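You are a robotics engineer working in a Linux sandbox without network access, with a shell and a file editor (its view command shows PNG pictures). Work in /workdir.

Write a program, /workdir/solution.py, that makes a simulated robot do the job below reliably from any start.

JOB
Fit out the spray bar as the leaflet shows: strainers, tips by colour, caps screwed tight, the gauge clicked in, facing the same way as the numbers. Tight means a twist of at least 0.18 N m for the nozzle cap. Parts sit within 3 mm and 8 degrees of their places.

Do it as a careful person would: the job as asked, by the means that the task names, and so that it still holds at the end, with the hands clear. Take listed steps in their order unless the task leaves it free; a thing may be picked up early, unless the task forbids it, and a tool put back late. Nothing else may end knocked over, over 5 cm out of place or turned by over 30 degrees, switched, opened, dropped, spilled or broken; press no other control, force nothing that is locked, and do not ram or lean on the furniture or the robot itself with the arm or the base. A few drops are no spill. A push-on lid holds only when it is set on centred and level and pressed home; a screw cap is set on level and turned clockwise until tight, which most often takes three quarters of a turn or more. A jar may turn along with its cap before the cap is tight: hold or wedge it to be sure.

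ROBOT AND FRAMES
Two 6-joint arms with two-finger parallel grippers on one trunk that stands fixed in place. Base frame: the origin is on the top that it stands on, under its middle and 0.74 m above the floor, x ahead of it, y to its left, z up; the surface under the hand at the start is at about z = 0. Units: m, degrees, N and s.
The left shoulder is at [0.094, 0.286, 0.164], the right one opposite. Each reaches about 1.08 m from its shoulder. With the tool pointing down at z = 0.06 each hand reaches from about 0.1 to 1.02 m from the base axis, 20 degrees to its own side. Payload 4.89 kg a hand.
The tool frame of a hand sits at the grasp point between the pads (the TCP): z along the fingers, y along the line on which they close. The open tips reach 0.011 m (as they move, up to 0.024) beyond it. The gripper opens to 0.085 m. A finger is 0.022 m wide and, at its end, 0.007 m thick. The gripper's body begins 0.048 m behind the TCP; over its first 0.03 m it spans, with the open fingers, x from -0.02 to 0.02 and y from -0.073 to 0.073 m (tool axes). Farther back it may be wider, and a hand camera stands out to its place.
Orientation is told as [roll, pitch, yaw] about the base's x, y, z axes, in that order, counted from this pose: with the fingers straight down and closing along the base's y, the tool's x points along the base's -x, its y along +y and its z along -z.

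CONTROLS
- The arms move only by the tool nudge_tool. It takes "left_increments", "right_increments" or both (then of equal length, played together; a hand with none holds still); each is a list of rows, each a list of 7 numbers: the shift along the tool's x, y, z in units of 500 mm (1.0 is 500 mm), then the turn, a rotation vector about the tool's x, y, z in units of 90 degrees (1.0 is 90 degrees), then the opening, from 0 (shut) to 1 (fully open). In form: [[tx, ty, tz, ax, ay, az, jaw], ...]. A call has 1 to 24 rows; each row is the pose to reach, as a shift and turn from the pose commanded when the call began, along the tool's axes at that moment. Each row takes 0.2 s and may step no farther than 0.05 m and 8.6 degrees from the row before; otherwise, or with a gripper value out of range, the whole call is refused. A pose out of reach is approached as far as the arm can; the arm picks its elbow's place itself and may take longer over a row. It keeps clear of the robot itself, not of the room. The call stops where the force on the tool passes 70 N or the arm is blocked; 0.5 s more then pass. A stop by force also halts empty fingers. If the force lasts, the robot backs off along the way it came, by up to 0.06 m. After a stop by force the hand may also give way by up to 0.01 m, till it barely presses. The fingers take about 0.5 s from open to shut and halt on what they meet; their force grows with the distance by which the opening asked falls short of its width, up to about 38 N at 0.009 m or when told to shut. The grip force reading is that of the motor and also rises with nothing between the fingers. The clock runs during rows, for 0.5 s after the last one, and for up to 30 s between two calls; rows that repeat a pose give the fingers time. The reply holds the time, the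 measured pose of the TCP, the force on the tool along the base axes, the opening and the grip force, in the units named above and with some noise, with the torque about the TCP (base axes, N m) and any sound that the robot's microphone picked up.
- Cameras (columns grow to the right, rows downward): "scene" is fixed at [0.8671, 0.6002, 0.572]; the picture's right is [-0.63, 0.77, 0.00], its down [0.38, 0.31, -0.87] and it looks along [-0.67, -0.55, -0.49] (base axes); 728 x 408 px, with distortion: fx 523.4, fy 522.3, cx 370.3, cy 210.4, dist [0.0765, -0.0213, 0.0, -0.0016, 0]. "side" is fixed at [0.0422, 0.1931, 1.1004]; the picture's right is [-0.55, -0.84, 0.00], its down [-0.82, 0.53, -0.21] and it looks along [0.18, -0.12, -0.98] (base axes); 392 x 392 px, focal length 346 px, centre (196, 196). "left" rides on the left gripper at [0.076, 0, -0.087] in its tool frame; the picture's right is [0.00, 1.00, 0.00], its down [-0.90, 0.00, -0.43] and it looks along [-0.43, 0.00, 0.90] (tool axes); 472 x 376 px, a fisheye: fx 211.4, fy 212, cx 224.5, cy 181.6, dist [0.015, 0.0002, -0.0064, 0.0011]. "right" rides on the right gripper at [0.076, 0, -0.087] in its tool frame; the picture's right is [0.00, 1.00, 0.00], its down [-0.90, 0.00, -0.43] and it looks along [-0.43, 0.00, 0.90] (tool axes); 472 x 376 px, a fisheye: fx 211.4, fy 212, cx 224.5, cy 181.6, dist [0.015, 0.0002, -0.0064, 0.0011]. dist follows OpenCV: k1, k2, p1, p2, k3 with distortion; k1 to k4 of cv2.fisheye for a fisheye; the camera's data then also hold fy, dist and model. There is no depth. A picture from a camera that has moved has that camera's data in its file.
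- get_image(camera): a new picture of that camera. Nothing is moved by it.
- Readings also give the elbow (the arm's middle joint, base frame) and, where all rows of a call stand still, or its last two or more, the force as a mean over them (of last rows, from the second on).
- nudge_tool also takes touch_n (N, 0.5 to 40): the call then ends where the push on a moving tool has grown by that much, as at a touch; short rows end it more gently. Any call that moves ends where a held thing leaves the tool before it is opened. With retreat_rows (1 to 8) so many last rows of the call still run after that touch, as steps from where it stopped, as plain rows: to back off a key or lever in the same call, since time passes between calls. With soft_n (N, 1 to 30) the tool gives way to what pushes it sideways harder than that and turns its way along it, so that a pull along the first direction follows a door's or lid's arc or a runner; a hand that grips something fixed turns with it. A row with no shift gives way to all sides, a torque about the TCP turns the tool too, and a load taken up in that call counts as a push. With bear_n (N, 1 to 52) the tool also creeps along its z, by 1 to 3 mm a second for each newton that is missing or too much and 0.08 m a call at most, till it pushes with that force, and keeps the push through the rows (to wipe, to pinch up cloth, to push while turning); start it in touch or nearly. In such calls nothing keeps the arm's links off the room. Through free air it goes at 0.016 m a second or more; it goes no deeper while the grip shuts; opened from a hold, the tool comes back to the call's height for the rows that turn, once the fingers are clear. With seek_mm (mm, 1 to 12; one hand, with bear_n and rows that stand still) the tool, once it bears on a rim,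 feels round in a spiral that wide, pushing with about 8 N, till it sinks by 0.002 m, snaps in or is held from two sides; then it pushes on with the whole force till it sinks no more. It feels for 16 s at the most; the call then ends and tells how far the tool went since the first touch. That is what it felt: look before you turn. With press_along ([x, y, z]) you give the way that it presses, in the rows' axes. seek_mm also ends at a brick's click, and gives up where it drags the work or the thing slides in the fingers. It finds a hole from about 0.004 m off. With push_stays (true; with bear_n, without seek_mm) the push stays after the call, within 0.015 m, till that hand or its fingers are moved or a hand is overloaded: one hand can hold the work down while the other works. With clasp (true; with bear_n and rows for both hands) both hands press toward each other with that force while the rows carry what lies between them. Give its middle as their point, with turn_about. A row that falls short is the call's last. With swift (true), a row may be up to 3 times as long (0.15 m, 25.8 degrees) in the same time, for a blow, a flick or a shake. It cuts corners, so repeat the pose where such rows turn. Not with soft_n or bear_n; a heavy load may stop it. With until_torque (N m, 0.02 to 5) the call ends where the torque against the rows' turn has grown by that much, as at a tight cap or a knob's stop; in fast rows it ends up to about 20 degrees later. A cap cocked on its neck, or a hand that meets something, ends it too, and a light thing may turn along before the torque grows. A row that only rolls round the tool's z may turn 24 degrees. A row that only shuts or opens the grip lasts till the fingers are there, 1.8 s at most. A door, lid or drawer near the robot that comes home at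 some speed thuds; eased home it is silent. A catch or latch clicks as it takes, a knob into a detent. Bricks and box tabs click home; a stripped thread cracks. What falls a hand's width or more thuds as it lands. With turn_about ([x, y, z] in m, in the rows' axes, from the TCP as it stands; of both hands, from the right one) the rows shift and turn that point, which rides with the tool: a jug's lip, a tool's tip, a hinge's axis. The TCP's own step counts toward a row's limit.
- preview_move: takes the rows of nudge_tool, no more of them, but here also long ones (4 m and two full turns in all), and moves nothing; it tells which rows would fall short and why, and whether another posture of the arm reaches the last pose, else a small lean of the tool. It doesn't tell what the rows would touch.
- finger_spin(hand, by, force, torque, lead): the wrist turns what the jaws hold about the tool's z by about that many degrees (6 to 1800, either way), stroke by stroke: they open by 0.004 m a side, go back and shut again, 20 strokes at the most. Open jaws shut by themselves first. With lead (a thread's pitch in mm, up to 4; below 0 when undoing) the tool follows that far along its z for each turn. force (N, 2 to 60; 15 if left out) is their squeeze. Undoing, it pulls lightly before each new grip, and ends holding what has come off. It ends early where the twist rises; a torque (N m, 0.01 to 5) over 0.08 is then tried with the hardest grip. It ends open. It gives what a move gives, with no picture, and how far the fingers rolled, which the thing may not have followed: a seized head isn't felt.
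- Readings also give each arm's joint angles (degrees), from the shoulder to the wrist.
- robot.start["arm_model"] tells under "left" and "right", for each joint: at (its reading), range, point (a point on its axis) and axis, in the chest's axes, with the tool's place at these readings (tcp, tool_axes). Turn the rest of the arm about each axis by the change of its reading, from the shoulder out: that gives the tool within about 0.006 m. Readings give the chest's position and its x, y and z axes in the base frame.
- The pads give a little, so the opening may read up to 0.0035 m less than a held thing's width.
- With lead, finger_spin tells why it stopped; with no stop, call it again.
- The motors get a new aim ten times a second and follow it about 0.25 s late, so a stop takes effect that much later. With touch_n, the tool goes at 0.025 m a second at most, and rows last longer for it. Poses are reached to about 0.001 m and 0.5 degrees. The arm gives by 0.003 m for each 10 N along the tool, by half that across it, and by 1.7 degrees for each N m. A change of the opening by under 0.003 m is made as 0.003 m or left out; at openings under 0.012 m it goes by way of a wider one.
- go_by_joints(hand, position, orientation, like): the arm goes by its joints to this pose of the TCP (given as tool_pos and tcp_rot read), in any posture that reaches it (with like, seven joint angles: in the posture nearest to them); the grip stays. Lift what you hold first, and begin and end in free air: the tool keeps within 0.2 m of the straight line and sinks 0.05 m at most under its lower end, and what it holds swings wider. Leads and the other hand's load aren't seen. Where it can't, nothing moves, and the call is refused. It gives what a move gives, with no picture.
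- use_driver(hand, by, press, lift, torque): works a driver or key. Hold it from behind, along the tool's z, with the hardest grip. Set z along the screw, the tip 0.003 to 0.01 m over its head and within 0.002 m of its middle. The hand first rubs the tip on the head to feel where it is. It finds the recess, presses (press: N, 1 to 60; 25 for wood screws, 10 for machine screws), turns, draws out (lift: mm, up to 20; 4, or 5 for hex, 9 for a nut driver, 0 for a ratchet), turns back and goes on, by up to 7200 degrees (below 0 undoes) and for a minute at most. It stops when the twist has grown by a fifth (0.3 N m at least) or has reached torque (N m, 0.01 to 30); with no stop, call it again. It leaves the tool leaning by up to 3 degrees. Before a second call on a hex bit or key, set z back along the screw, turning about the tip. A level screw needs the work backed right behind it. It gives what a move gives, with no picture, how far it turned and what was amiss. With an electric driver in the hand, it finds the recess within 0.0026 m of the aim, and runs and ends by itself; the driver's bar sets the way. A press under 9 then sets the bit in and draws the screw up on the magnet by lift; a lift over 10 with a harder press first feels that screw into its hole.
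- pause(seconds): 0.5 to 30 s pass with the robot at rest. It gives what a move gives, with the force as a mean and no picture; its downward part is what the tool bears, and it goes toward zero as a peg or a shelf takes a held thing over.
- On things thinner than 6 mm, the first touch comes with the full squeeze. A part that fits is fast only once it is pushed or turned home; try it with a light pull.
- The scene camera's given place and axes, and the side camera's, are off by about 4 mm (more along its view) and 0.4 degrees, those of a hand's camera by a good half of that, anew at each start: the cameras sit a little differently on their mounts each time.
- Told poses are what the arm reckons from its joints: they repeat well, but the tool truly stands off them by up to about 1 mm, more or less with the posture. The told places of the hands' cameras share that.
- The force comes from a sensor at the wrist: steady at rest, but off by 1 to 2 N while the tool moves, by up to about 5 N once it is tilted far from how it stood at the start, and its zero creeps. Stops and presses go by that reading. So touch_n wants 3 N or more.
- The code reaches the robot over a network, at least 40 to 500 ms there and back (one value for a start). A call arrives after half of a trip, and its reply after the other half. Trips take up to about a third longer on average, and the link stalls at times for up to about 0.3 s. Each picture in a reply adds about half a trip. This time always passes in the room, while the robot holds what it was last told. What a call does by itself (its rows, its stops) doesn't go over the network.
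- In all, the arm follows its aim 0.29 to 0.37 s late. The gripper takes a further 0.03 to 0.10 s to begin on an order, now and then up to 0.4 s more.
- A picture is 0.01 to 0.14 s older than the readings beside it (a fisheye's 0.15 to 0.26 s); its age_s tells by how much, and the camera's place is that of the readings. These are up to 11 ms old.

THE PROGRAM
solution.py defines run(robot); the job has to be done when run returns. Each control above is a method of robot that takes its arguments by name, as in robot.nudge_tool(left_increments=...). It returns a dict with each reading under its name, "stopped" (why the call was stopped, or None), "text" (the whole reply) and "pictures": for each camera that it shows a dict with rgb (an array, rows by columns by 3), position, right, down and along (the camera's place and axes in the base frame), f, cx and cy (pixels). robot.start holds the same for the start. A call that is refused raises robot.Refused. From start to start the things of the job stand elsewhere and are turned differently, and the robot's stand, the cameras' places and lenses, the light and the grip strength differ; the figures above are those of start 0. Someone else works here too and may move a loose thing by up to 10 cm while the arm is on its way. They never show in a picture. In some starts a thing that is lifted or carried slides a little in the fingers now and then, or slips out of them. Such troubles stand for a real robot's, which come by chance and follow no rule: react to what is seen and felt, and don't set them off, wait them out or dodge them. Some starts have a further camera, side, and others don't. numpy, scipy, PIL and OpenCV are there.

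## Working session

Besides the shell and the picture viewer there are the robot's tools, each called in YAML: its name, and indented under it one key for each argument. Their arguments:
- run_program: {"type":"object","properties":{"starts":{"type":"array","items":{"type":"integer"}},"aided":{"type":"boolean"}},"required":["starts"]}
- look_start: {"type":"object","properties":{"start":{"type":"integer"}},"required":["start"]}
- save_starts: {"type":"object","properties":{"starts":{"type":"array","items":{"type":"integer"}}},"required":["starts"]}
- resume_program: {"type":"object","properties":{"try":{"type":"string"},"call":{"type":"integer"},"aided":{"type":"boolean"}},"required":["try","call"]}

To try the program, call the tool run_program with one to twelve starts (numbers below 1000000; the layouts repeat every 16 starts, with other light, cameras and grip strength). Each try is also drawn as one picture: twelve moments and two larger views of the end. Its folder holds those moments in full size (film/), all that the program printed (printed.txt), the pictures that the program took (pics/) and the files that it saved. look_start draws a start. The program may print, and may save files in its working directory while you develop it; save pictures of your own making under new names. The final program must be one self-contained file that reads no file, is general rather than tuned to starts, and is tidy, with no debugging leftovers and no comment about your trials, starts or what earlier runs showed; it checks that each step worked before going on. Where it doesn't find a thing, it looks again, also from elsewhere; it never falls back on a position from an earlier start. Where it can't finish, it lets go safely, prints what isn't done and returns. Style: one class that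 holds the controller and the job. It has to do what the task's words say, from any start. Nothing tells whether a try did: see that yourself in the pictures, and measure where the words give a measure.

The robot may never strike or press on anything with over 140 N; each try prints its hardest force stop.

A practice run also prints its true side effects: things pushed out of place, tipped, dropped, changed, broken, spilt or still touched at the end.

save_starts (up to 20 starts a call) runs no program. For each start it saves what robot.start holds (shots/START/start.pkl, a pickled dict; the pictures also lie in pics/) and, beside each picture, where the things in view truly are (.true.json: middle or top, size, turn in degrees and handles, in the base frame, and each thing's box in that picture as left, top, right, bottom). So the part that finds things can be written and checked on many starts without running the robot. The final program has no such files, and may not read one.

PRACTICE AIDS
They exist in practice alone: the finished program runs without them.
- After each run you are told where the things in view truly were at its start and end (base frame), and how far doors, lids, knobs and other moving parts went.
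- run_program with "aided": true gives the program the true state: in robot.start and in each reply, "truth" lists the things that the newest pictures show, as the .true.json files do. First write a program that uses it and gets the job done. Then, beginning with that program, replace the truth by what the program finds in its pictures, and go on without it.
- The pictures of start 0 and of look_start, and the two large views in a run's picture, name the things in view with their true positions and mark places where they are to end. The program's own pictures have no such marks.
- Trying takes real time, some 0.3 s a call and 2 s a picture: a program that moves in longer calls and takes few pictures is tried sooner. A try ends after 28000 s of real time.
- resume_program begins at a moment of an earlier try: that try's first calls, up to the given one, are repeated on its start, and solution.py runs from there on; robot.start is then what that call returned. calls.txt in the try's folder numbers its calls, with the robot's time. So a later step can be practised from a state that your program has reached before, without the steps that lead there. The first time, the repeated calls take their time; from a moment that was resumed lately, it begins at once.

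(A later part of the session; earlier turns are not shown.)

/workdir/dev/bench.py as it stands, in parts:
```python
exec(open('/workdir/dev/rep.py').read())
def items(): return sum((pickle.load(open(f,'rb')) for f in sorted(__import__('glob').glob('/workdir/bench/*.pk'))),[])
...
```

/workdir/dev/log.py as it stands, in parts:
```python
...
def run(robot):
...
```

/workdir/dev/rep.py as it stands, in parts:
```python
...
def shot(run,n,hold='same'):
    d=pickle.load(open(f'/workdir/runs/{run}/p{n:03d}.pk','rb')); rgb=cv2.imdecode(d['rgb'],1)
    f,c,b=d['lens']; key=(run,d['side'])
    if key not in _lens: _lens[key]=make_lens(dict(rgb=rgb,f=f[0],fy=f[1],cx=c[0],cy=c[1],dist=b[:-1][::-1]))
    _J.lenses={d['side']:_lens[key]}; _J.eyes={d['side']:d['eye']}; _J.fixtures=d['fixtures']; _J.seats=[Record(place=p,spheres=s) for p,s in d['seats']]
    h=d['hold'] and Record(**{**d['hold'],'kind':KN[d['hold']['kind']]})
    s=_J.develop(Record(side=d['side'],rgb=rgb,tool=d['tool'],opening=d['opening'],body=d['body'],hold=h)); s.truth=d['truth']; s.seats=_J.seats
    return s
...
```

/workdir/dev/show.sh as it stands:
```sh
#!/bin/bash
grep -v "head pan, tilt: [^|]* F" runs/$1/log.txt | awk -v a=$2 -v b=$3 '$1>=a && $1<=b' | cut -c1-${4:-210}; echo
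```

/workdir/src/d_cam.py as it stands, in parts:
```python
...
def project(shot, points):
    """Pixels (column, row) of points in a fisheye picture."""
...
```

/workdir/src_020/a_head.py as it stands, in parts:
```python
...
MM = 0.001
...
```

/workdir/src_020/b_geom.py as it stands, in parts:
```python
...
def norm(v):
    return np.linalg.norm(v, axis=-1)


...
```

```bash
cd /workdir && cat > dev/t55.py <<'E'
# crops round a point: t55 RUN:N:x:y:z ...
exec(open('/workdir/dev/rep.py').read())
ims=[]
for a in sys.argv[1:]:
    run,n,*p=a.split(':'); s=shot(run,int(n)); p=np.array(p,float)*MM
    c=project(s,p); r=0.075/norm(p-s.eye)*212; sc=150/r
    M=np.array([[sc,0,150-c[0]*sc],[0,sc,150-c[1]*sc]])
    im=cv2.warpAffine(s.rgb[:,:,::-1].copy(),M,(300,300),flags=cv2.INTER_CUBIC); cv2.putText(im,run[-2:]+':'+n,(5,20),0,0.6,(0,255,255),2)
    L=np.dstack([s.layers['steel'],s.layers['brass'],s.layers['dark']]); L=(L*255*np.where(np.isfinite(s.depth)|s.hand,0.5,1)[...,None]).astype(np.uint8)
    ims.append(np.vstack([im,cv2.warpAffine(L,M,(300,300))]))
cv2.imwrite('v/a.png',np.hstack(ims))
E
python3 dev/t55.py 022_start70:141:283:-284:20 022_start70:142:283:-284:20 022_start79:93:407:-298:15 022_start79:94:407:-298:15 022_start79:99:407:-298:15; for s in 90 94; do echo == $s; awk '/DROP/{n=NR} {l[NR]=$0} END{for(i=n;i<n+12;i++) print l[i]}' runs/022_start$s/log.txt | cut -c1-190; done; dev/show.sh 022_start90 940 1135 170 | grep -v "=="
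```

```text
== 90
  773 c278   DROP at (263.1 -116.1 142.8)
  773 c279     >  heard: thud F [0.2, 1.2, 0.6] op 0.0418
  774 c280 !! SETBACK dropped for a test.
  774 c280 == cap 3 try 1 real 1234
  791 c289 stock p78 eyes ['(0.5 1.5 2.8)', '(2.2 1.5 -1.6)'] socket (299.9 -172.9 74.5) gau[406, -193]0.97 cap[327, -264]0.97 cap[48, 9]0.69
  791 c289   plan right c2.2(1.1 0.3 0.8) lean20 w33 tilt 20>20 
  811 c294   inspect p79-80 [[-12, -101, -59], [-11, 80, -60]] base 52
  811 c294   locate cap (328.3 -263.3 9.9) t0 h0 m0.95 TRUE-est (-0.3 1.3 0.1) t0 y85
  811 c294   plan right c1.7(1.6 0.1 0.0) lean10 w33 tilt 10>10 
  820 c297   closed op 34.1 off (-0.3 1.1 0.7)
  829 c302   inspect p81-82 [[-14, 40, -60], [-13, -60, -59]] base 28
  829 c302   held d (-0.0 -0.0 0.1) turn [ 0. -0.  0.] m0.94 tilt 0.4 TRUE-old(tool) (-0.2 -0.3 1.0) t1 y175
== 94
  750 c280   DROP at (252.9 -73.0 165.2)
  750 c281     >  heard: thud F [-0.6, -1.2, -2.8] op 0.042
  751 c282 !! SETBACK dropped for a test.
  751 c282 == cap 3 try 1 real 1189
  767 c291 stock p77 eyes ['(-2.6 -0.9 -0.8)', '(0.8 -2.8 -2.5)'] socket (297.5 -172.7 74.5) gau[524, -265]0.96 cap[155, -208]0.97 cap[259, -110]0.96
  767 c291   plan right c2.9(1.2 0.6 1.1) lean-30 w33 tilt 30>30 
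  787 c296   inspect p78-79 [[-34, 99, -80], [-19, -80, -59]] base 51
  787 c296   locate cap (158.9 -206.6 17.7) t0 h0 m0.99 TRUE-est (0.1 -0.4 0.3) t0 y31
  787 c296   plan right c3.0(1.3 0.6 1.1) lean-30 w33 tilt 30>30 
  795 c299   closed op 34.0 off (-0.8 0.2 0.0)
  802 c304   inspect p80-81 [[-19, -41, -59], [-20, 40, -58]] base 23
  802 c304   held d (-0.3 0.0 -0.4) turn [0. 0. 0.] m0.99 tilt 0.0 TRUE-old(tool) (-1.3 0.1 0.7) t0 y46
  940 c318   plan left c1.4(0.8 0.6 0.0) lean-30 w33 tilt 30>30 
  955 c324   inspect p85-86 [[-33, -100, -80], [-20, 80, -59]] base 53
  955 c324   locate cap (54.9 12.6 17.6) t0 h0 m0.80 TRUE-est (6.1 3.4 -0.6) t95 y-172
  955 c324   locate cap (54.8 12.3 17.6) t0 h0 m0.80 TRUE-est (6.2 3.7 -0.6) t95 y-172
  955 c324   plan left c1.3(1.0 0.3 0.0) lean-20 w33 tilt 20>20 
  959 c326     >  left hand out of reach, approached as far as the arm can: row 12 (row 12: the arm would meet the robot's body; short by 0.004 m and 0.0 degrees) F [-0.9
  962 c326   closed op 43.7 off (4.8 1.1 12.6)
  962 c326 !! SETBACK the fingers met something on their way to the cap.
  964 c327   plan left c1.9(1.4 0.6 0.0) lean30 w33 tilt 30>30 
  975 c332   inspect p87-88 [[-10, 80, -59], [-10, -101, -58]] base 55
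  975 c332   locate cap (58.3 16.5 24.4) t81 h-79 m0.72 TRUE-est (2.7 -0.5 -7.4) t95 y-172
  975 c332   locate cap (58.4 16.4 24.0) t81 h-79 m0.72 TRUE-est (2.6 -0.4 -7.0) t95 y-172
  975 c332   plan left c5.6(4.0 1.6 0.0) lean50 w33 tilt 41>50 
  984 c336   inspect p89-90 [[-30, -63, -76], [-44, 95, -102]] base 44
  984 c336   locate cap (56.0 13.5 20.6) t6 h17 m0.70 TRUE-est (5.0 2.5 -3.6) t95 y-171
  984 c336   locate cap (55.1 13.5 20.3) t7 h21 m0.69 TRUE-est (5.9 2.5 -3.3) t95 y-171
  984 c336   locate cap (21.9 -31.0 16.4) t90 h127 m0.62 TRUE-est (39.1 47.0 0.6) t95 y-171
  984 c336   locate cap (23.6 -20.6 9.6) t0 h0 m0.64 TRUE-est (37.4 36.6 7.4) t95 y-171
  984 c336   locate cap (-4.2 50.2 40.8) t93 h50 m0.55 TRUE-est (65.2 -34.2 -23.8) t95 y-171
  984 c336   locate cap (17.8 28.8 57.1) t85 h-126 m0.58 TRUE-est (43.2 -12.8 -40.1) t95 y-171
  984 c336   locate cap (-67.2 95.2 21.0) t89 h139 m0.89 TRUE-est (128.2 -79.2 -4.0) t95 y-171
  984 c336   plan left c26.3(6.9 0.6 1.8) lean-120 w33 tilt 29>30 STAGE (410.0 -65.0 16.4) t90
  999 c341   inspect p91-92 [[-20, 80, -58], [-49, -120, -141]] base 52
  999 c341   locate cap (-80.3 88.7 16.4) t90 h89 m0.49 TRUE-est (142.3 -71.7 0.6) t95 y-170
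  999 c341   locate cap (-8.3 41.9 17.5) t0 h0 m0.77 TRUE-est (70.3 -24.9 -0.5) t95 y-170
  999 c341   locate cap (-6.6 40.1 16.4) t90 h-179 m0.78 TRUE-est (68.6 -23.1 0.6) t95 y-170
  999 c341 !! SETBACK no grip reaches the cap.
  999 c341 !! SETBACK no grip reaches the cap.
  999 c341 !! SETBACK no grip reaches the cap.
  999 c341   slow route 4.0 [[120.  -0. 122. 128. 119.  77.]
 1050 c364 stock p102 eyes ['(0.5 1.5 2.8)', '(2.2 1.5 -1.6)'] socket (299.9 -172.9 74.5) gau[406, -193]0.95 cap[16, -32]0.69
 1050 c364   plan left c10.2(8.5 0.6 1.1) lean-30 w33 tilt 30>30 
 1087 c369   inspect p103-104 [[-19, -120, -59], [-21, 40, -58]] base 47
 1087 c369   locate cap (18.1 -28.8 9.4) t0 h0 m0.77 TRUE-est (43.9 43.8 7.6) t90 y171
 1087 c369   locate cap (19.0 -28.2 9.4) t0 h0 m0.77 TRUE-est (43.0 43.2 7.6) t90 y171
 1087 c369   plan left c18.8(17.5 0.6 0.8) lean-30 w33 tilt 30>30 
 1087 c370     >  left hand out of reach, approached as far as the arm can: row 3 (row 3: the arm would meet the robot's body; short by 0.012 m and 3.0 degrees) F [-0.2, 
 1092 c370   closed op 42.8 off (16.4 -15.6 44.8)
 1092 c370 !! SETBACK the left hand fell short of its aim.
 1092 c370   plan left c18.3(16.5 1.0 0.8) lean40 w33 tilt 40>40 
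 1104 c375   inspect p105-106 [[-9, -80, -57], [-9, 100, -58]] base 54
 1104 c375   locate cap (10.2 -48.1 22.7) t76 h78 m0.67 TRUE-est (51.8 63.1 -5.7) t90 y171
 1104 c375   locate cap (9.0 -42.8 24.2) t6 h-108 m0.64 TRUE-est (53.0 57.8 -7.2) t90 y171
 1104 c375   locate cap (21.8 -0.4 31.5) t5 h-101 m0.63 TRUE-est (40.2 15.4 -14.5) t90 y171
 1104 c375   locate cap (23.0 -0.2 34.7) t4 h-96 m0.61 TRUE-est (39.0 15.2 -17.7) t90 y171
 1104 c375   locate cap (60.8 14.8 16.7) t90 h86 m0.74 TRUE-est (1.2 0.2 0.3) t90 y171
 1104 c375   locate cap (60.7 14.8 16.8) t90 h86 m0.74 TRUE-est (1.3 0.2 0.2) t90 y171
 1104 c375   plan left c21.4(3.3 0.3 0.8) lean90 w33 tilt 30>15 STAGE (185.0 -80.0 16.4) t90
 1114 c379   inspect p107-108 [[-14, 75, -89], [-15, -95, -110]] base 43
 1114 c379   locate cap (55.8 8.7 17.6) t0 h0 m0.75 TRUE-est (6.2 6.3 -0.6) t90 y171
 1114 c379   locate cap (55.0 8.2 17.6) t0 h0 m0.74 TRUE-est (7.0 6.8 -0.6) t90 y171
 1114 c379   plan left c3.3(2.8 0.6 0.0) lean30 w33 tilt 30>30 
 1123 c383   inspect p109-110 [[-10, 80, -58], [-9, -100, -59]] base 54
 1123 c383   locate cap (59.3 16.2 22.8) t83 h-88 m0.73 TRUE-est (2.7 -1.2 -5.8) t90 y171
 1123 c383   locate cap (59.4 16.2 23.0) t82 h-87 m0.73 TRUE-est (2.6 -1.2 -6.0) t90 y171
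 1123 c383   plan left c6.8(5.2 1.6 0.0) lean50 w33 tilt 42>50 
 1131 c387   inspect p111-112 [[-20, -76, -88], [-47, 95, -102]] base 46
 1131 c387   locate cap (56.8 17.0 17.5) t0 h0 m0.68 TRUE-est (5.2 -2.0 -0.5) t90 y171
 1131 c387   locate cap (55.9 17.2 16.4) t90 h95 m0.69 TRUE-est (6.1 -2.2 0.6) t90 y171
 1131 c387   locate cap (26.2 -56.2 77.5) t92 h118 m0.78 TRUE-est (35.8 71.2 -60.5) t90 y171
 1131 c387   locate cap (-25.0 -5.5 9.5) t0 h0 m0.00 TRUE-est (87.0 20.5 7.5) t90 y171
 1131 c387   plan right c7.5(3.9 1.6 0.0) lean50 w33 tilt 47>50 
 1131 c387 !! SETBACK the cap isn't seen clearly.
 1131 c387   plan right c7.0(3.8 3.2 0.0) lean-50 w33 tilt 47>50 
```

View /workdir/v/a.png

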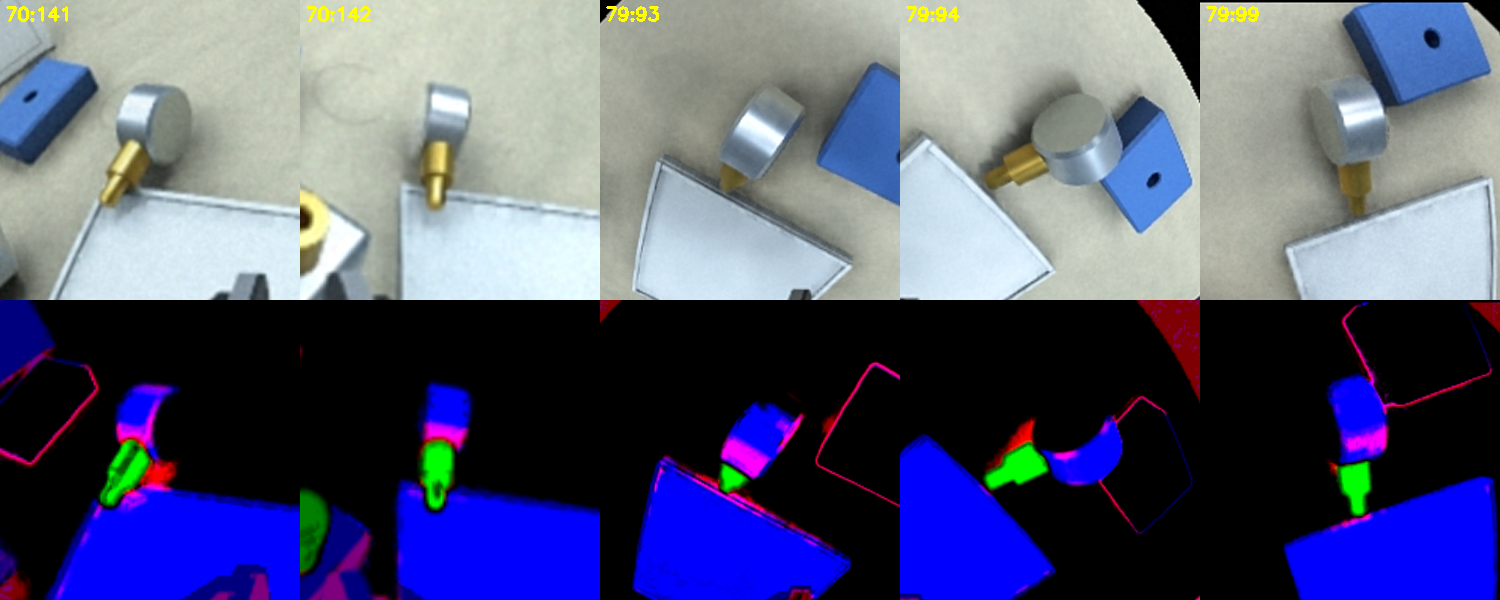

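```bash
cd /workdir && wc -l src/* dev/log.py && cat src/a_head* src/b_geom* src/c_things*
```

```text
   44 src/a_head.py
  206 src/b_geom.py
  120 src/c_things.py
  203 src/d_cam.py
  207 src/e_find.py
  665 src/f_job.py
  116 dev/log.py
 1561 total
"""Fit out the spray bar: strainers, tips by colour, caps screwed tight, then the gauge.

Everything is found with the two hand cameras. Lengths are in metres unless they are scaled by MM,
and angles are in degrees. A pose is a place and a matrix whose columns are the axes.
"""
from contextlib import suppress
from functools import cache, partial
from itertools import product
from types import SimpleNamespace as Record

import cv2
import numpy as np
from scipy.ndimage import binary_opening, distance_transform_edt, map_coordinates, maximum_filter
from scipy.optimize import least_squares, minimize
from scipy.sparse.csgraph import dijkstra
from scipy.spatial import ConvexHull
from scipy.spatial.transform import Rotation

MM = 0.001
X, Y, UP = np.eye(3)
DOWN = np.diag([-1.0, 1.0, -1.0])
CIRCLE = np.array([[np.cos(a), np.sin(a), 0.0] for a in np.radians(np.arange(0, 360, 15))])

HANDS = ("left", "right")
OTHER = {"left": "right", "right": "left"}
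FULL_OPENING = 0.085
STILL = np.zeros((2, 3))  # shifts or turns of rows that don't move
CAMERA_EYE = np.array([0.076, 0.0, -0.088])  # in the tool frame, before calibration
CAMERA_AXES = np.array([[0, 1, 0], [-0.9022, 0, -0.4313], [-0.4313, 0, 0.9022]]).T

TABLE_LOW, TABLE_HIGH = np.array([-0.07, -0.62]), np.array([0.74, 0.59])
TIP_COLOURS = ("red", "yellow", "green", "red")  # as the leaflet gives them for necks 1 to 4
NECK_PLACES = (0.257, 0.192, 0.127, 0.062)       # along the bar, from the gauge's socket
NECK_TOP = 0.0745
CAP_TORQUE = 0.3                                 # N m
THREAD_PITCH = 1.5                               # mm
SURE = 0.7                                       # the match from which a part counts as seen

PLAY = 0.005        # between each pad and a part, as the fingers come and go
APPROACH = 0.045    # length of the straight way to and from a part
# From where the table is surveyed: x, y on the hand's own side, and the tool's pitch.
VIEWPOINTS = ((0.46, 0.38, 20), (0.42, 0.13, 20)), ((0.55, 0.42, 0), (0.52, 0.06, 0), (0.36, 0.2, 25))
JOINT_WEIGHTS = (1, 1, 1, 0.5, 0.5, 0.2)  # of each joint's turn in the length of a way
STEEPEST = 62       # the most that the tool leans from the vertical


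# ---------------------------------------------------------------- geometry

def unit(v):
    v = np.asarray(v, float)
    return v / (np.linalg.norm(v, axis=-1, keepdims=True) + 1e-12)


def norm(v):
    return np.linalg.norm(v, axis=-1)


def turn(axis, degrees):
    """Rotation matrices about an axis."""
    return turn_by(np.multiply.outer(degrees, unit(axis)))


def turn_by(vector):
    """Rotation matrices for rotation vectors."""
    return Rotation.from_rotvec(vector, degrees=True).as_matrix()


def rotation_vector(matrix):
    return Rotation.from_matrix(matrix).as_rotvec(degrees=True)


def angle(a, b):
    return np.degrees(np.arccos(np.clip((unit(a) * unit(b)).sum(-1), -1, 1)))


def direction(tilt, heading):
    """Unit vector that leans from the vertical by tilt, toward heading."""
    t, h = np.radians(tilt), np.radians(heading)
    return np.array([np.sin(t) * np.cos(h), np.sin(t) * np.sin(h), np.cos(t)])


def frame(z, y=None):
    """Right-handed axes (as columns) with this z, and y as near as possible to the given one."""
    z = unit(z)
    if y is None:
        y = Y if abs(z[1]) < 0.9 else X
    x = unit(np.cross(y, z))
    return np.array([x, np.cross(z, x), z]).T


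def swing(a, b):
    """The least rotation that takes direction a to direction b."""
    axis = np.cross(a, b)
    return turn(axis if norm(axis) > 1e-9 else frame(a)[:, 0], angle(a, b))


def box(low, high):
    return np.array(list(product(*zip(low, high))), float)


def beads(a, b, count, radius):
    """Spheres (x, y, z, r) in a row from a to b; a and b may be arrays of points."""
    a, b = np.asarray(a, float)[..., None, :], np.asarray(b, float)[..., None, :]
    centres = a + (b - a) * np.linspace(0, 1, count)[:, None]
    return np.concatenate([centres, np.full(centres.shape[:-1] + (1,), radius)], -1)


def gaps(spheres, others):
    """Distance from each of spheres (..., n, 4) to the nearest of others (..., m, 4)."""
    a, b = spheres[..., :3], others[..., :3]
    squares = (a * a).sum(-1)[..., None] + (b * b).sum(-1)[..., None, :] - 2 * a @ np.swapaxes(b, -1, -2)
    return (np.sqrt(np.maximum(squares, 0)) - others[..., None, :, 3]).min(-1) - spheres[..., 3]


def carried(spheres, places, axes):
    """Spheres (..., n, 4) given in frames that have these places (..., 3) and axes (..., 3, 3)."""
    centres = places[..., None, :] + spheres[..., :3] @ np.swapaxes(axes, -1, -2)
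    return np.concatenate([centres, np.broadcast_to(spheres[..., 3:], centres.shape[:-1] + (1,))], -1)


def solid(corners, margin=0.0):
    """The bounding planes (normal, offset) of the convex body with these corners, grown by a margin."""
    return np.unique(ConvexHull(corners).equations.round(6), axis=0) - [0, 0, 0, margin]


def depth_outside(planes, points):
    return (points @ planes[:, :3].T + planes[:, 3]).max(-1)


# ---------------------------------------------------------------- arm and gripper

def read_arm(model, chest):
    """Link lengths of a six-joint arm whose second, third and fourth axes are parallel."""
    point, axis = np.array(model["point"]) + chest, np.array(model["axis"])
    side = np.sign(axis[0, 2])
    across = axis[1] * side
    wrist = point[5] + axis[5] * ((point[6] - point[5]) @ axis[5])
    limits = np.array(model["range"])[[0, 1, 3, 4, 5, 6]] + [4, -4]
    limits[2] = 20, 157   # elbow: neither stretched nor folded up
    limits[4] = 20, 160   # wrist: clear of its singular postures
    return Record(base=point[0], side=side, limits=limits,
                  shoulder=(point[1] - point[0]) @ across, offset=(wrist - point[0]) @ across,
                  upper=norm(np.cross(point[3] - point[1], across)),
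                  fore=norm(np.cross(point[4] - point[3], across)),
                  link=norm(wrist - point[5]), tool=norm(model["tcp"] + chest - wrist))


def inverse(arm, places, axes):
    """Joint angles (n, 6) for tool poses; NaN where out of reach."""
    mirror = np.array([1, arm.side, 1])
    axes = np.reshape(axes, (-1, 3, 3))
    x, z = axes[..., 0] * mirror, axes[..., 2] * mirror
    wrist = (np.reshape(places, (-1, 3)) - arm.base) * mirror - arm.tool * z
    with np.errstate(invalid="ignore", divide="ignore"):
        q1 = np.arctan2(wrist[:, 1], wrist[:, 0]) - np.arcsin(arm.offset / norm(wrist[:, :2]))
        ahead = np.stack([np.cos(q1), np.sin(q1), 0 * q1], 1)
        across = np.cross(UP, ahead)
        link = unit(np.cross(z, across))
        hub = wrist - arm.link * link
        out, high = (hub * ahead).sum(1), hub[:, 2]
        q3 = np.arccos((out ** 2 + high ** 2 - arm.upper ** 2 - arm.fore ** 2) / (2 * arm.upper * arm.fore))
        q2 = np.arctan2(out, high) - np.arctan2(arm.fore * np.sin(q3), arm.upper + arm.fore * np.cos(q3))
        q4 = q2 + q3 + np.arctan2(link[:, 2], (link * ahead).sum(1))
        q5 = np.arccos((z * across).sum(1))
        q6 = np.arctan2(-(x * np.cross(z, link)).sum(1), -(x * link).sum(1))
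    return np.degrees(np.stack([q1, q2, q3, q4, q5, q6], 1))


def joint_room(arm, joints):
    """Degrees to the nearest limit of any joint; negative past it and out of reach."""
    return np.nan_to_num(np.minimum(joints - arm.limits[:, 0], arm.limits[:, 1] - joints).min(-1), nan=-180)


def forward(arm, joints):
    """Tool places, tool axes and the corners of the arm's skeleton for joint angles (n, 6)."""
    q1, q2, q3, q4, q5, q6 = np.radians(joints).T[..., None]
    mirror = np.array([1, arm.side, 1])
    ahead = np.concatenate([np.cos(q1), np.sin(q1), 0 * q1], 1)
    across = np.cross(UP, ahead)
    elbow = arm.upper * (ahead * np.sin(q2) + UP * np.cos(q2))
    hub = elbow + arm.fore * (ahead * np.sin(q2 + q3) + UP * np.cos(q2 + q3))
    link = ahead * np.cos(q2 + q3 - q4) - UP * np.sin(q2 + q3 - q4)
    z = across * np.cos(q5) + np.cross(across, link) * np.sin(q5)
    x = -link * np.cos(q6) - np.cross(z, link) * np.sin(q6)
    bend = hub + arm.offset * across
    wrist = bend + arm.link * link
    corners = [0 * hub, arm.shoulder * across, elbow + arm.shoulder * across, elbow, hub, bend, wrist]
    skeleton = np.stack(corners, 1) * mirror + arm.base
    x, z = x * mirror, z * mirror
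    return skeleton[:, -1] + arm.tool * z, np.stack([x, np.cross(z, x), z], -1), skeleton


def fingertip(opening):
    """How far the fingertips reach beyond the TCP: they swing forward as they close."""
    return np.sqrt(0.0572 ** 2 - (opening / 2 - 0.005) ** 2) - 0.0331


def gripper_pieces(opening):
    """Corners of convex shapes that hide what the gripper hides, in the tool frame."""
    tip, half = fingertip(opening), opening / 2
    pad = box((-0.0115, half - 0.0003, tip - 0.04), (0.0115, half + 0.008, tip))
    back = np.vstack([box((-0.012, half + 0.004, tip - 0.007), (0.012, half + 0.011, tip - 0.006)),
                      box((-0.014, half + 0.004, tip - 0.04), (0.014, half + 0.026, tip - 0.035))])
    links = np.vstack([box((-0.015, half - 0.002, tip - 0.045), (0.015, half + 0.04, tip - 0.04)),
                       box((-0.022, 0.004, -0.07), (0.022, 0.08, -0.05))])
    body = box((-0.023, -0.1, -0.14), (0.023, 0.1, -0.046))
    return [body] + [piece * [1, side, 1] for piece in (pad, back, links) for side in (1, -1)]


def hand_spheres(opening):
    """Spheres that cover the gripper, its camera and the wrist, in the tool frame; fingers first."""
    tip, half = fingertip(opening) / MM, opening / 2 / MM
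    finger = [(x, half + 3.5, tip - 2.7, 3.5) for x in (-8.3, 0, 8.3)]
    finger += [(x, half + 7, tip - back, 7) for x in (-4.5, 4.5) for back in (11, 22)]
    finger += [(0, half + 7, tip - 33, 11), (0, half + 13, tip - 48, 16),
               (0, 37 + 0.55 * half, tip - 74, 19), (0, 56, tip - 102, 20)]
    body = [(0, 0, -72, 26), (81, 0, -103, 27), (-43, 0, -98, 23), (-43, 0, -125, 23)]
    body += [(0, 0, -back, 41) for back in (100, 130, 165, 200, 250)]
    return np.array(finger + [(x, -y, z, r) for x, y, z, r in finger] + body) * MM


def arm_spheres(arm, joints, shape):
    """Spheres of (hand and wrist, forearm and the motors' ends, column and upper arm); shape is the hand's."""
    places, axes, skeleton = forward(arm, joints)
    base, shoulder, upper, elbow, hub, bend, wrist = np.swapaxes(skeleton, 0, 1)
    motors = [beads(a + 0.03 * unit(a - b), a, 1, 0.05) for a, b in ((hub, bend), (bend, wrist), (wrist, places))]
    groups = ([carried(shape, places, axes), beads(hub, bend, 4, 0.042), beads(bend, wrist, 3, 0.042)],
              [beads(elbow, hub, 10, 0.04), beads(upper, elbow, 4, 0.058), *motors],
              [beads(base - 0.15 * UP, base - 0.13 * UP, 2, 0.073), beads(base - 0.1 * UP, base + 0.02 * UP, 5, 0.06),
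               beads(base, shoulder * 1.2 - base * 0.2, 6, 0.06), beads(shoulder, upper, 12, 0.05)])
    return [np.concatenate(group, 1) for group in groups]


def pace(arm, corners):
    """Postures along straight lines in joint space, one row of a move apart, resting at each corner."""
    path = []
    for a, b in zip(corners, corners[1:]):
        shares = np.linspace(0, 1, 40)
        places, axes, _ = forward(arm, a + np.outer(shares, b - a))
        turns = norm(rotation_vector(np.swapaxes(axes[:-1], 1, 2) @ axes[1:]))
        rows = np.cumsum([0, *np.maximum(norm(np.diff(places, axis=0)) / 0.038, turns / 7)])
        if rows[-1] > 0:
            path.extend(a + np.outer(np.interp(np.linspace(0, rows[-1], int(rows[-1]) + 2), rows, shares), b - a))
    return np.array(path or corners)


@cache
def working_shape(width):
    """The hand's spheres as it comes over a part of this width, and those of its fingertips once they hold it."""
    return np.vstack([hand_spheres(width + 2 * PLAY), hand_spheres(width)[[0, 2, 11, 13]]])


# ---------------------------------------------------------------- the things of the job

def lathe(*rings):
    """Corners of a convex turned shape, from its (radius, height) pairs in millimetres."""
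    return np.vstack([CIRCLE * radius + UP * height for radius, height in rings]) * MM


def drum(radius, low, high):
    return lathe((radius, low), (radius, high))


def make_kind(name, paints, plain=(), rests=(0,), tray=0, round_part=True, **more):
    """A kind of part, about its middle, with z pointing up as it sits on the bar.

    paints: the convex pieces that show in each colour layer; plain: its other pieces;
    rests: the tilts at which it stays put; tray: height (mm) of what it may stand on in place of the table.
    """
    pieces = [(paint, piece) for paint, group in [*paints.items(), (None, plain)] for piece in group]
    shapes = [piece for _, piece in pieces]
    points, painted = np.vstack(shapes), np.vstack(next(iter(paints.values()))[:2])
    spheres = np.array([(*piece.mean(0), norm(piece - piece.mean(0)).max()) for piece in shapes])
    return Record(name=name, paints=list(paints), pieces=pieces, points=points, spheres=spheres,
                  middle=painted.mean(0), radius=norm(painted[:, :2]).max(), reach=norm(points).max(),
                  solids=[solid(piece) for piece in shapes], rests=rests, tray=tray * MM, round=round_part, **more)


def make_tip(colour):
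    nose, flange = lathe((6.5, -3), (6.1, 8), (4.2, 12)), drum(10.5, -6, -3)
    return make_kind(
        colour + " tip", {colour: [flange, nose, lathe((3.6, -12), (4.2, -11), (4.2, -6))]},
        rests=(0, 41, 108), stages={41: 0, 0: 0, 108: 5}, tray=6,
        grips=[(4, 13, (4, 2), 40), (-4.5, 21, (3,), -1)], seat=0.0093, entry=0.0153, home=0.0125,
        mounted=make_kind("mounted tip", {colour: [flange, nose]}))


# stages: the tilts at which it may be set down for a new grip, with their costs.
# grips: height and width (mm) of a place to hold it, depths (mm) of that place behind the fingertips,
#     and the most that the tool may then lean to the part as it is mounted.
# seat: height of its middle over the neck when mounted; entry: the same where it first can touch;
#     home: the height from which it finds its way alone. mounted: what then shows of it.
STRAINER = make_kind(
    "strainer", {"blue": [drum(10.3, 8.8, 12), drum(6.7, 0.4, 9), drum(6.2, -12, -9.5)]}, [drum(6.7, -10.5, 0.4)],
    rests=(0, 80, 180), stages={0: 0, 80: 1.5, 180: 12}, tray=5,
    grips=[(10.4, 21, (5, 3.5), 50), (-5, 13.4, (4,), -1)], seat=-0.0087, entry=0.012, home=0.002,
    mounted=make_kind("mounted strainer", {"blue": [drum(10.5, 8.8, 12)]}))
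TIPS = {colour: make_tip(colour) for colour in TIP_COLOURS}
NUT = lathe((16.4, -9.5), (16.4, 6), (15, 9.5))
CAP = make_kind(
    "cap", {"dark": [NUT]}, rests=(0, 90), stages={0: 0, 90: 12}, tray=8,
    grips=[(0, 33, (4, 1.5), 50)], seat=0.0045, entry=0.031, home=0.0085,
    mounted=make_kind("mounted cap", {"dark": [NUT]}, [drum(7, 9.5, 16)]))
CASE = drum(20, -11, 11)[:, [2, 0, 1]] + UP * 0.015
GAUGE = make_kind(
    "gauge", {"brass": [lathe((3, -35), (4, -33.5), (4, -21)), drum(7.3, -21, -3)], "steel": [CASE]},
    rests=(0, 90), stages={90: 0, -90: 0}, round_part=False,
    grips=[(15, 40, (7, 4), 70)], seat=0.0205, entry=0.035, home=0.0205)
KINDS = STRAINER, *TIPS.values(), CAP, GAUGE
SOCKET = make_kind("socket", {"brass": [drum(10.5, -14, 0)]}, [drum(10.5, -34, -14)])  # with its mirror image in the bar

# In the bar's frame, whose y runs from the socket to the inlet and whose x points away from the numbers.
BAR_BODY = box((-17.5, -21, 0), (17.5, 302, 55)) * MM
BAR_FEET = [box((-wide, middle - 12, 0), (wide, middle + 12, high)) * MM
            for middle in (32, 224) for wide, high in ((43, 13), (25, 35))]
BAR_INLET = [piece[::2, [0, 2, 1]] + UP * 0.0345 for piece in (drum(13, 302, 331), drum(21.5, 331, 337))]
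# In the leaflet's frame, whose x points from its lower edge to its back.
LEAFLET = np.array([(x, y, z) for y in (-214, 214) for x, z in ((-4, 0), (141, 265), (155, 265), (190, 0))]) * MM
# The robot's own camera post.
POST = np.vstack([[(-0.06, 0, 0.03, 0.05)], beads((-0.04, 0, 0.11), (-0.15, 0, 0.11), 4, 0.04),
                  beads((-0.045, 0, 0.15), (-0.19, 0, 0.8), 24, 0.022)])


def placed(points, thing):
    return thing.place + points @ thing.axes.T


def stand_height(kind, axes):
    """Height of a part's middle over the surface that it rests on."""
    return -(kind.points @ axes[2]).min()


def rest_axes(kind, tilt, heading):
    """Axes of a part at rest; a lying gauge has its dial, which is its x, down."""
    return turn(UP, heading) @ turn(Y, tilt)


def list_holds(kind):
    """The ways to hold a part: its poses in the tool frame, each with a cost."""
    holds = []
    twists = [(0, 0)] if kind.round else list(product(range(-45, 46, 15), (0, 180)))
    for height, width, depths, steepest in kind.grips:
        tip = fingertip(width * MM)
        pad = np.array(list(product(range(-12, 13, 2), [width / 2 + 0.5], tip / MM + np.arange(1, -30, -2)))) * MM
        pads = np.vstack([pad, pad * [1, -1, 1]])
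        for (twist, flip), lean, depth, aside in product(twists, range(-170, 181, 10), depths, (0, -4, 4, -7, 7)):
            axes = (turn(X, twist) @ turn(Y, lean) @ DOWN @ turn(UP, flip)).T
            place = np.array([aside * MM, 0, tip - depth * MM]) - axes[:, 2] * height * MM
            if min(depth_outside(piece, (pads - place) @ axes).min() for piece in kind.solids) > 0.0003:
                cost = (aside / 7) ** 2 + 0.8 * depths.index(depth) + 0.5 * (twist / 45) ** 2
                cost += 2.5 * (kind is GAUGE and axes[0, 2] > 0.1)  # the case would hide the stem from the camera
                holds.append(Record(kind=kind, place=place, axes=axes, width=width * MM, height=height * MM, cost=cost,
                                    mounts=abs(lean) <= steepest, lean=lean))
    return holds + (list_pinches(kind) if kind.round else [])


def list_pinches(kind):
    """Holds aslant or by the ends, which only serve to get a part away from a wall."""
    holds = []
    for twist, lean in product((-90, -75, -60, -45, -30, 30, 45, 60, 75, 90), range(0, 360, 20)):
        axes = (turn(X, twist) @ turn(Y, lean) @ DOWN).T
        points = kind.points @ axes.T
        ends = np.array([points[reach > reach.max() - 0.0002].mean(0) for reach in (-points[:, 1], points[:, 1])])
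        span = ends[1] - ends[0]
        if angle(span, Y) < 27 and (abs(twist) < 90 or lean == 0):
            for aside in (0, -0.005, 0.005):
                place = np.array([aside, 0, fingertip(span[1]) - 0.003]) - ends.mean(0) - UP * abs(span[2]) / 2
                holds.append(Record(kind=kind, place=place, axes=axes, width=span[1], mounts=False, lean=lean,
                                    cost=5 + (angle(span, Y) / 15) ** 2 + abs(aside) / 0.005))
    return holds
```

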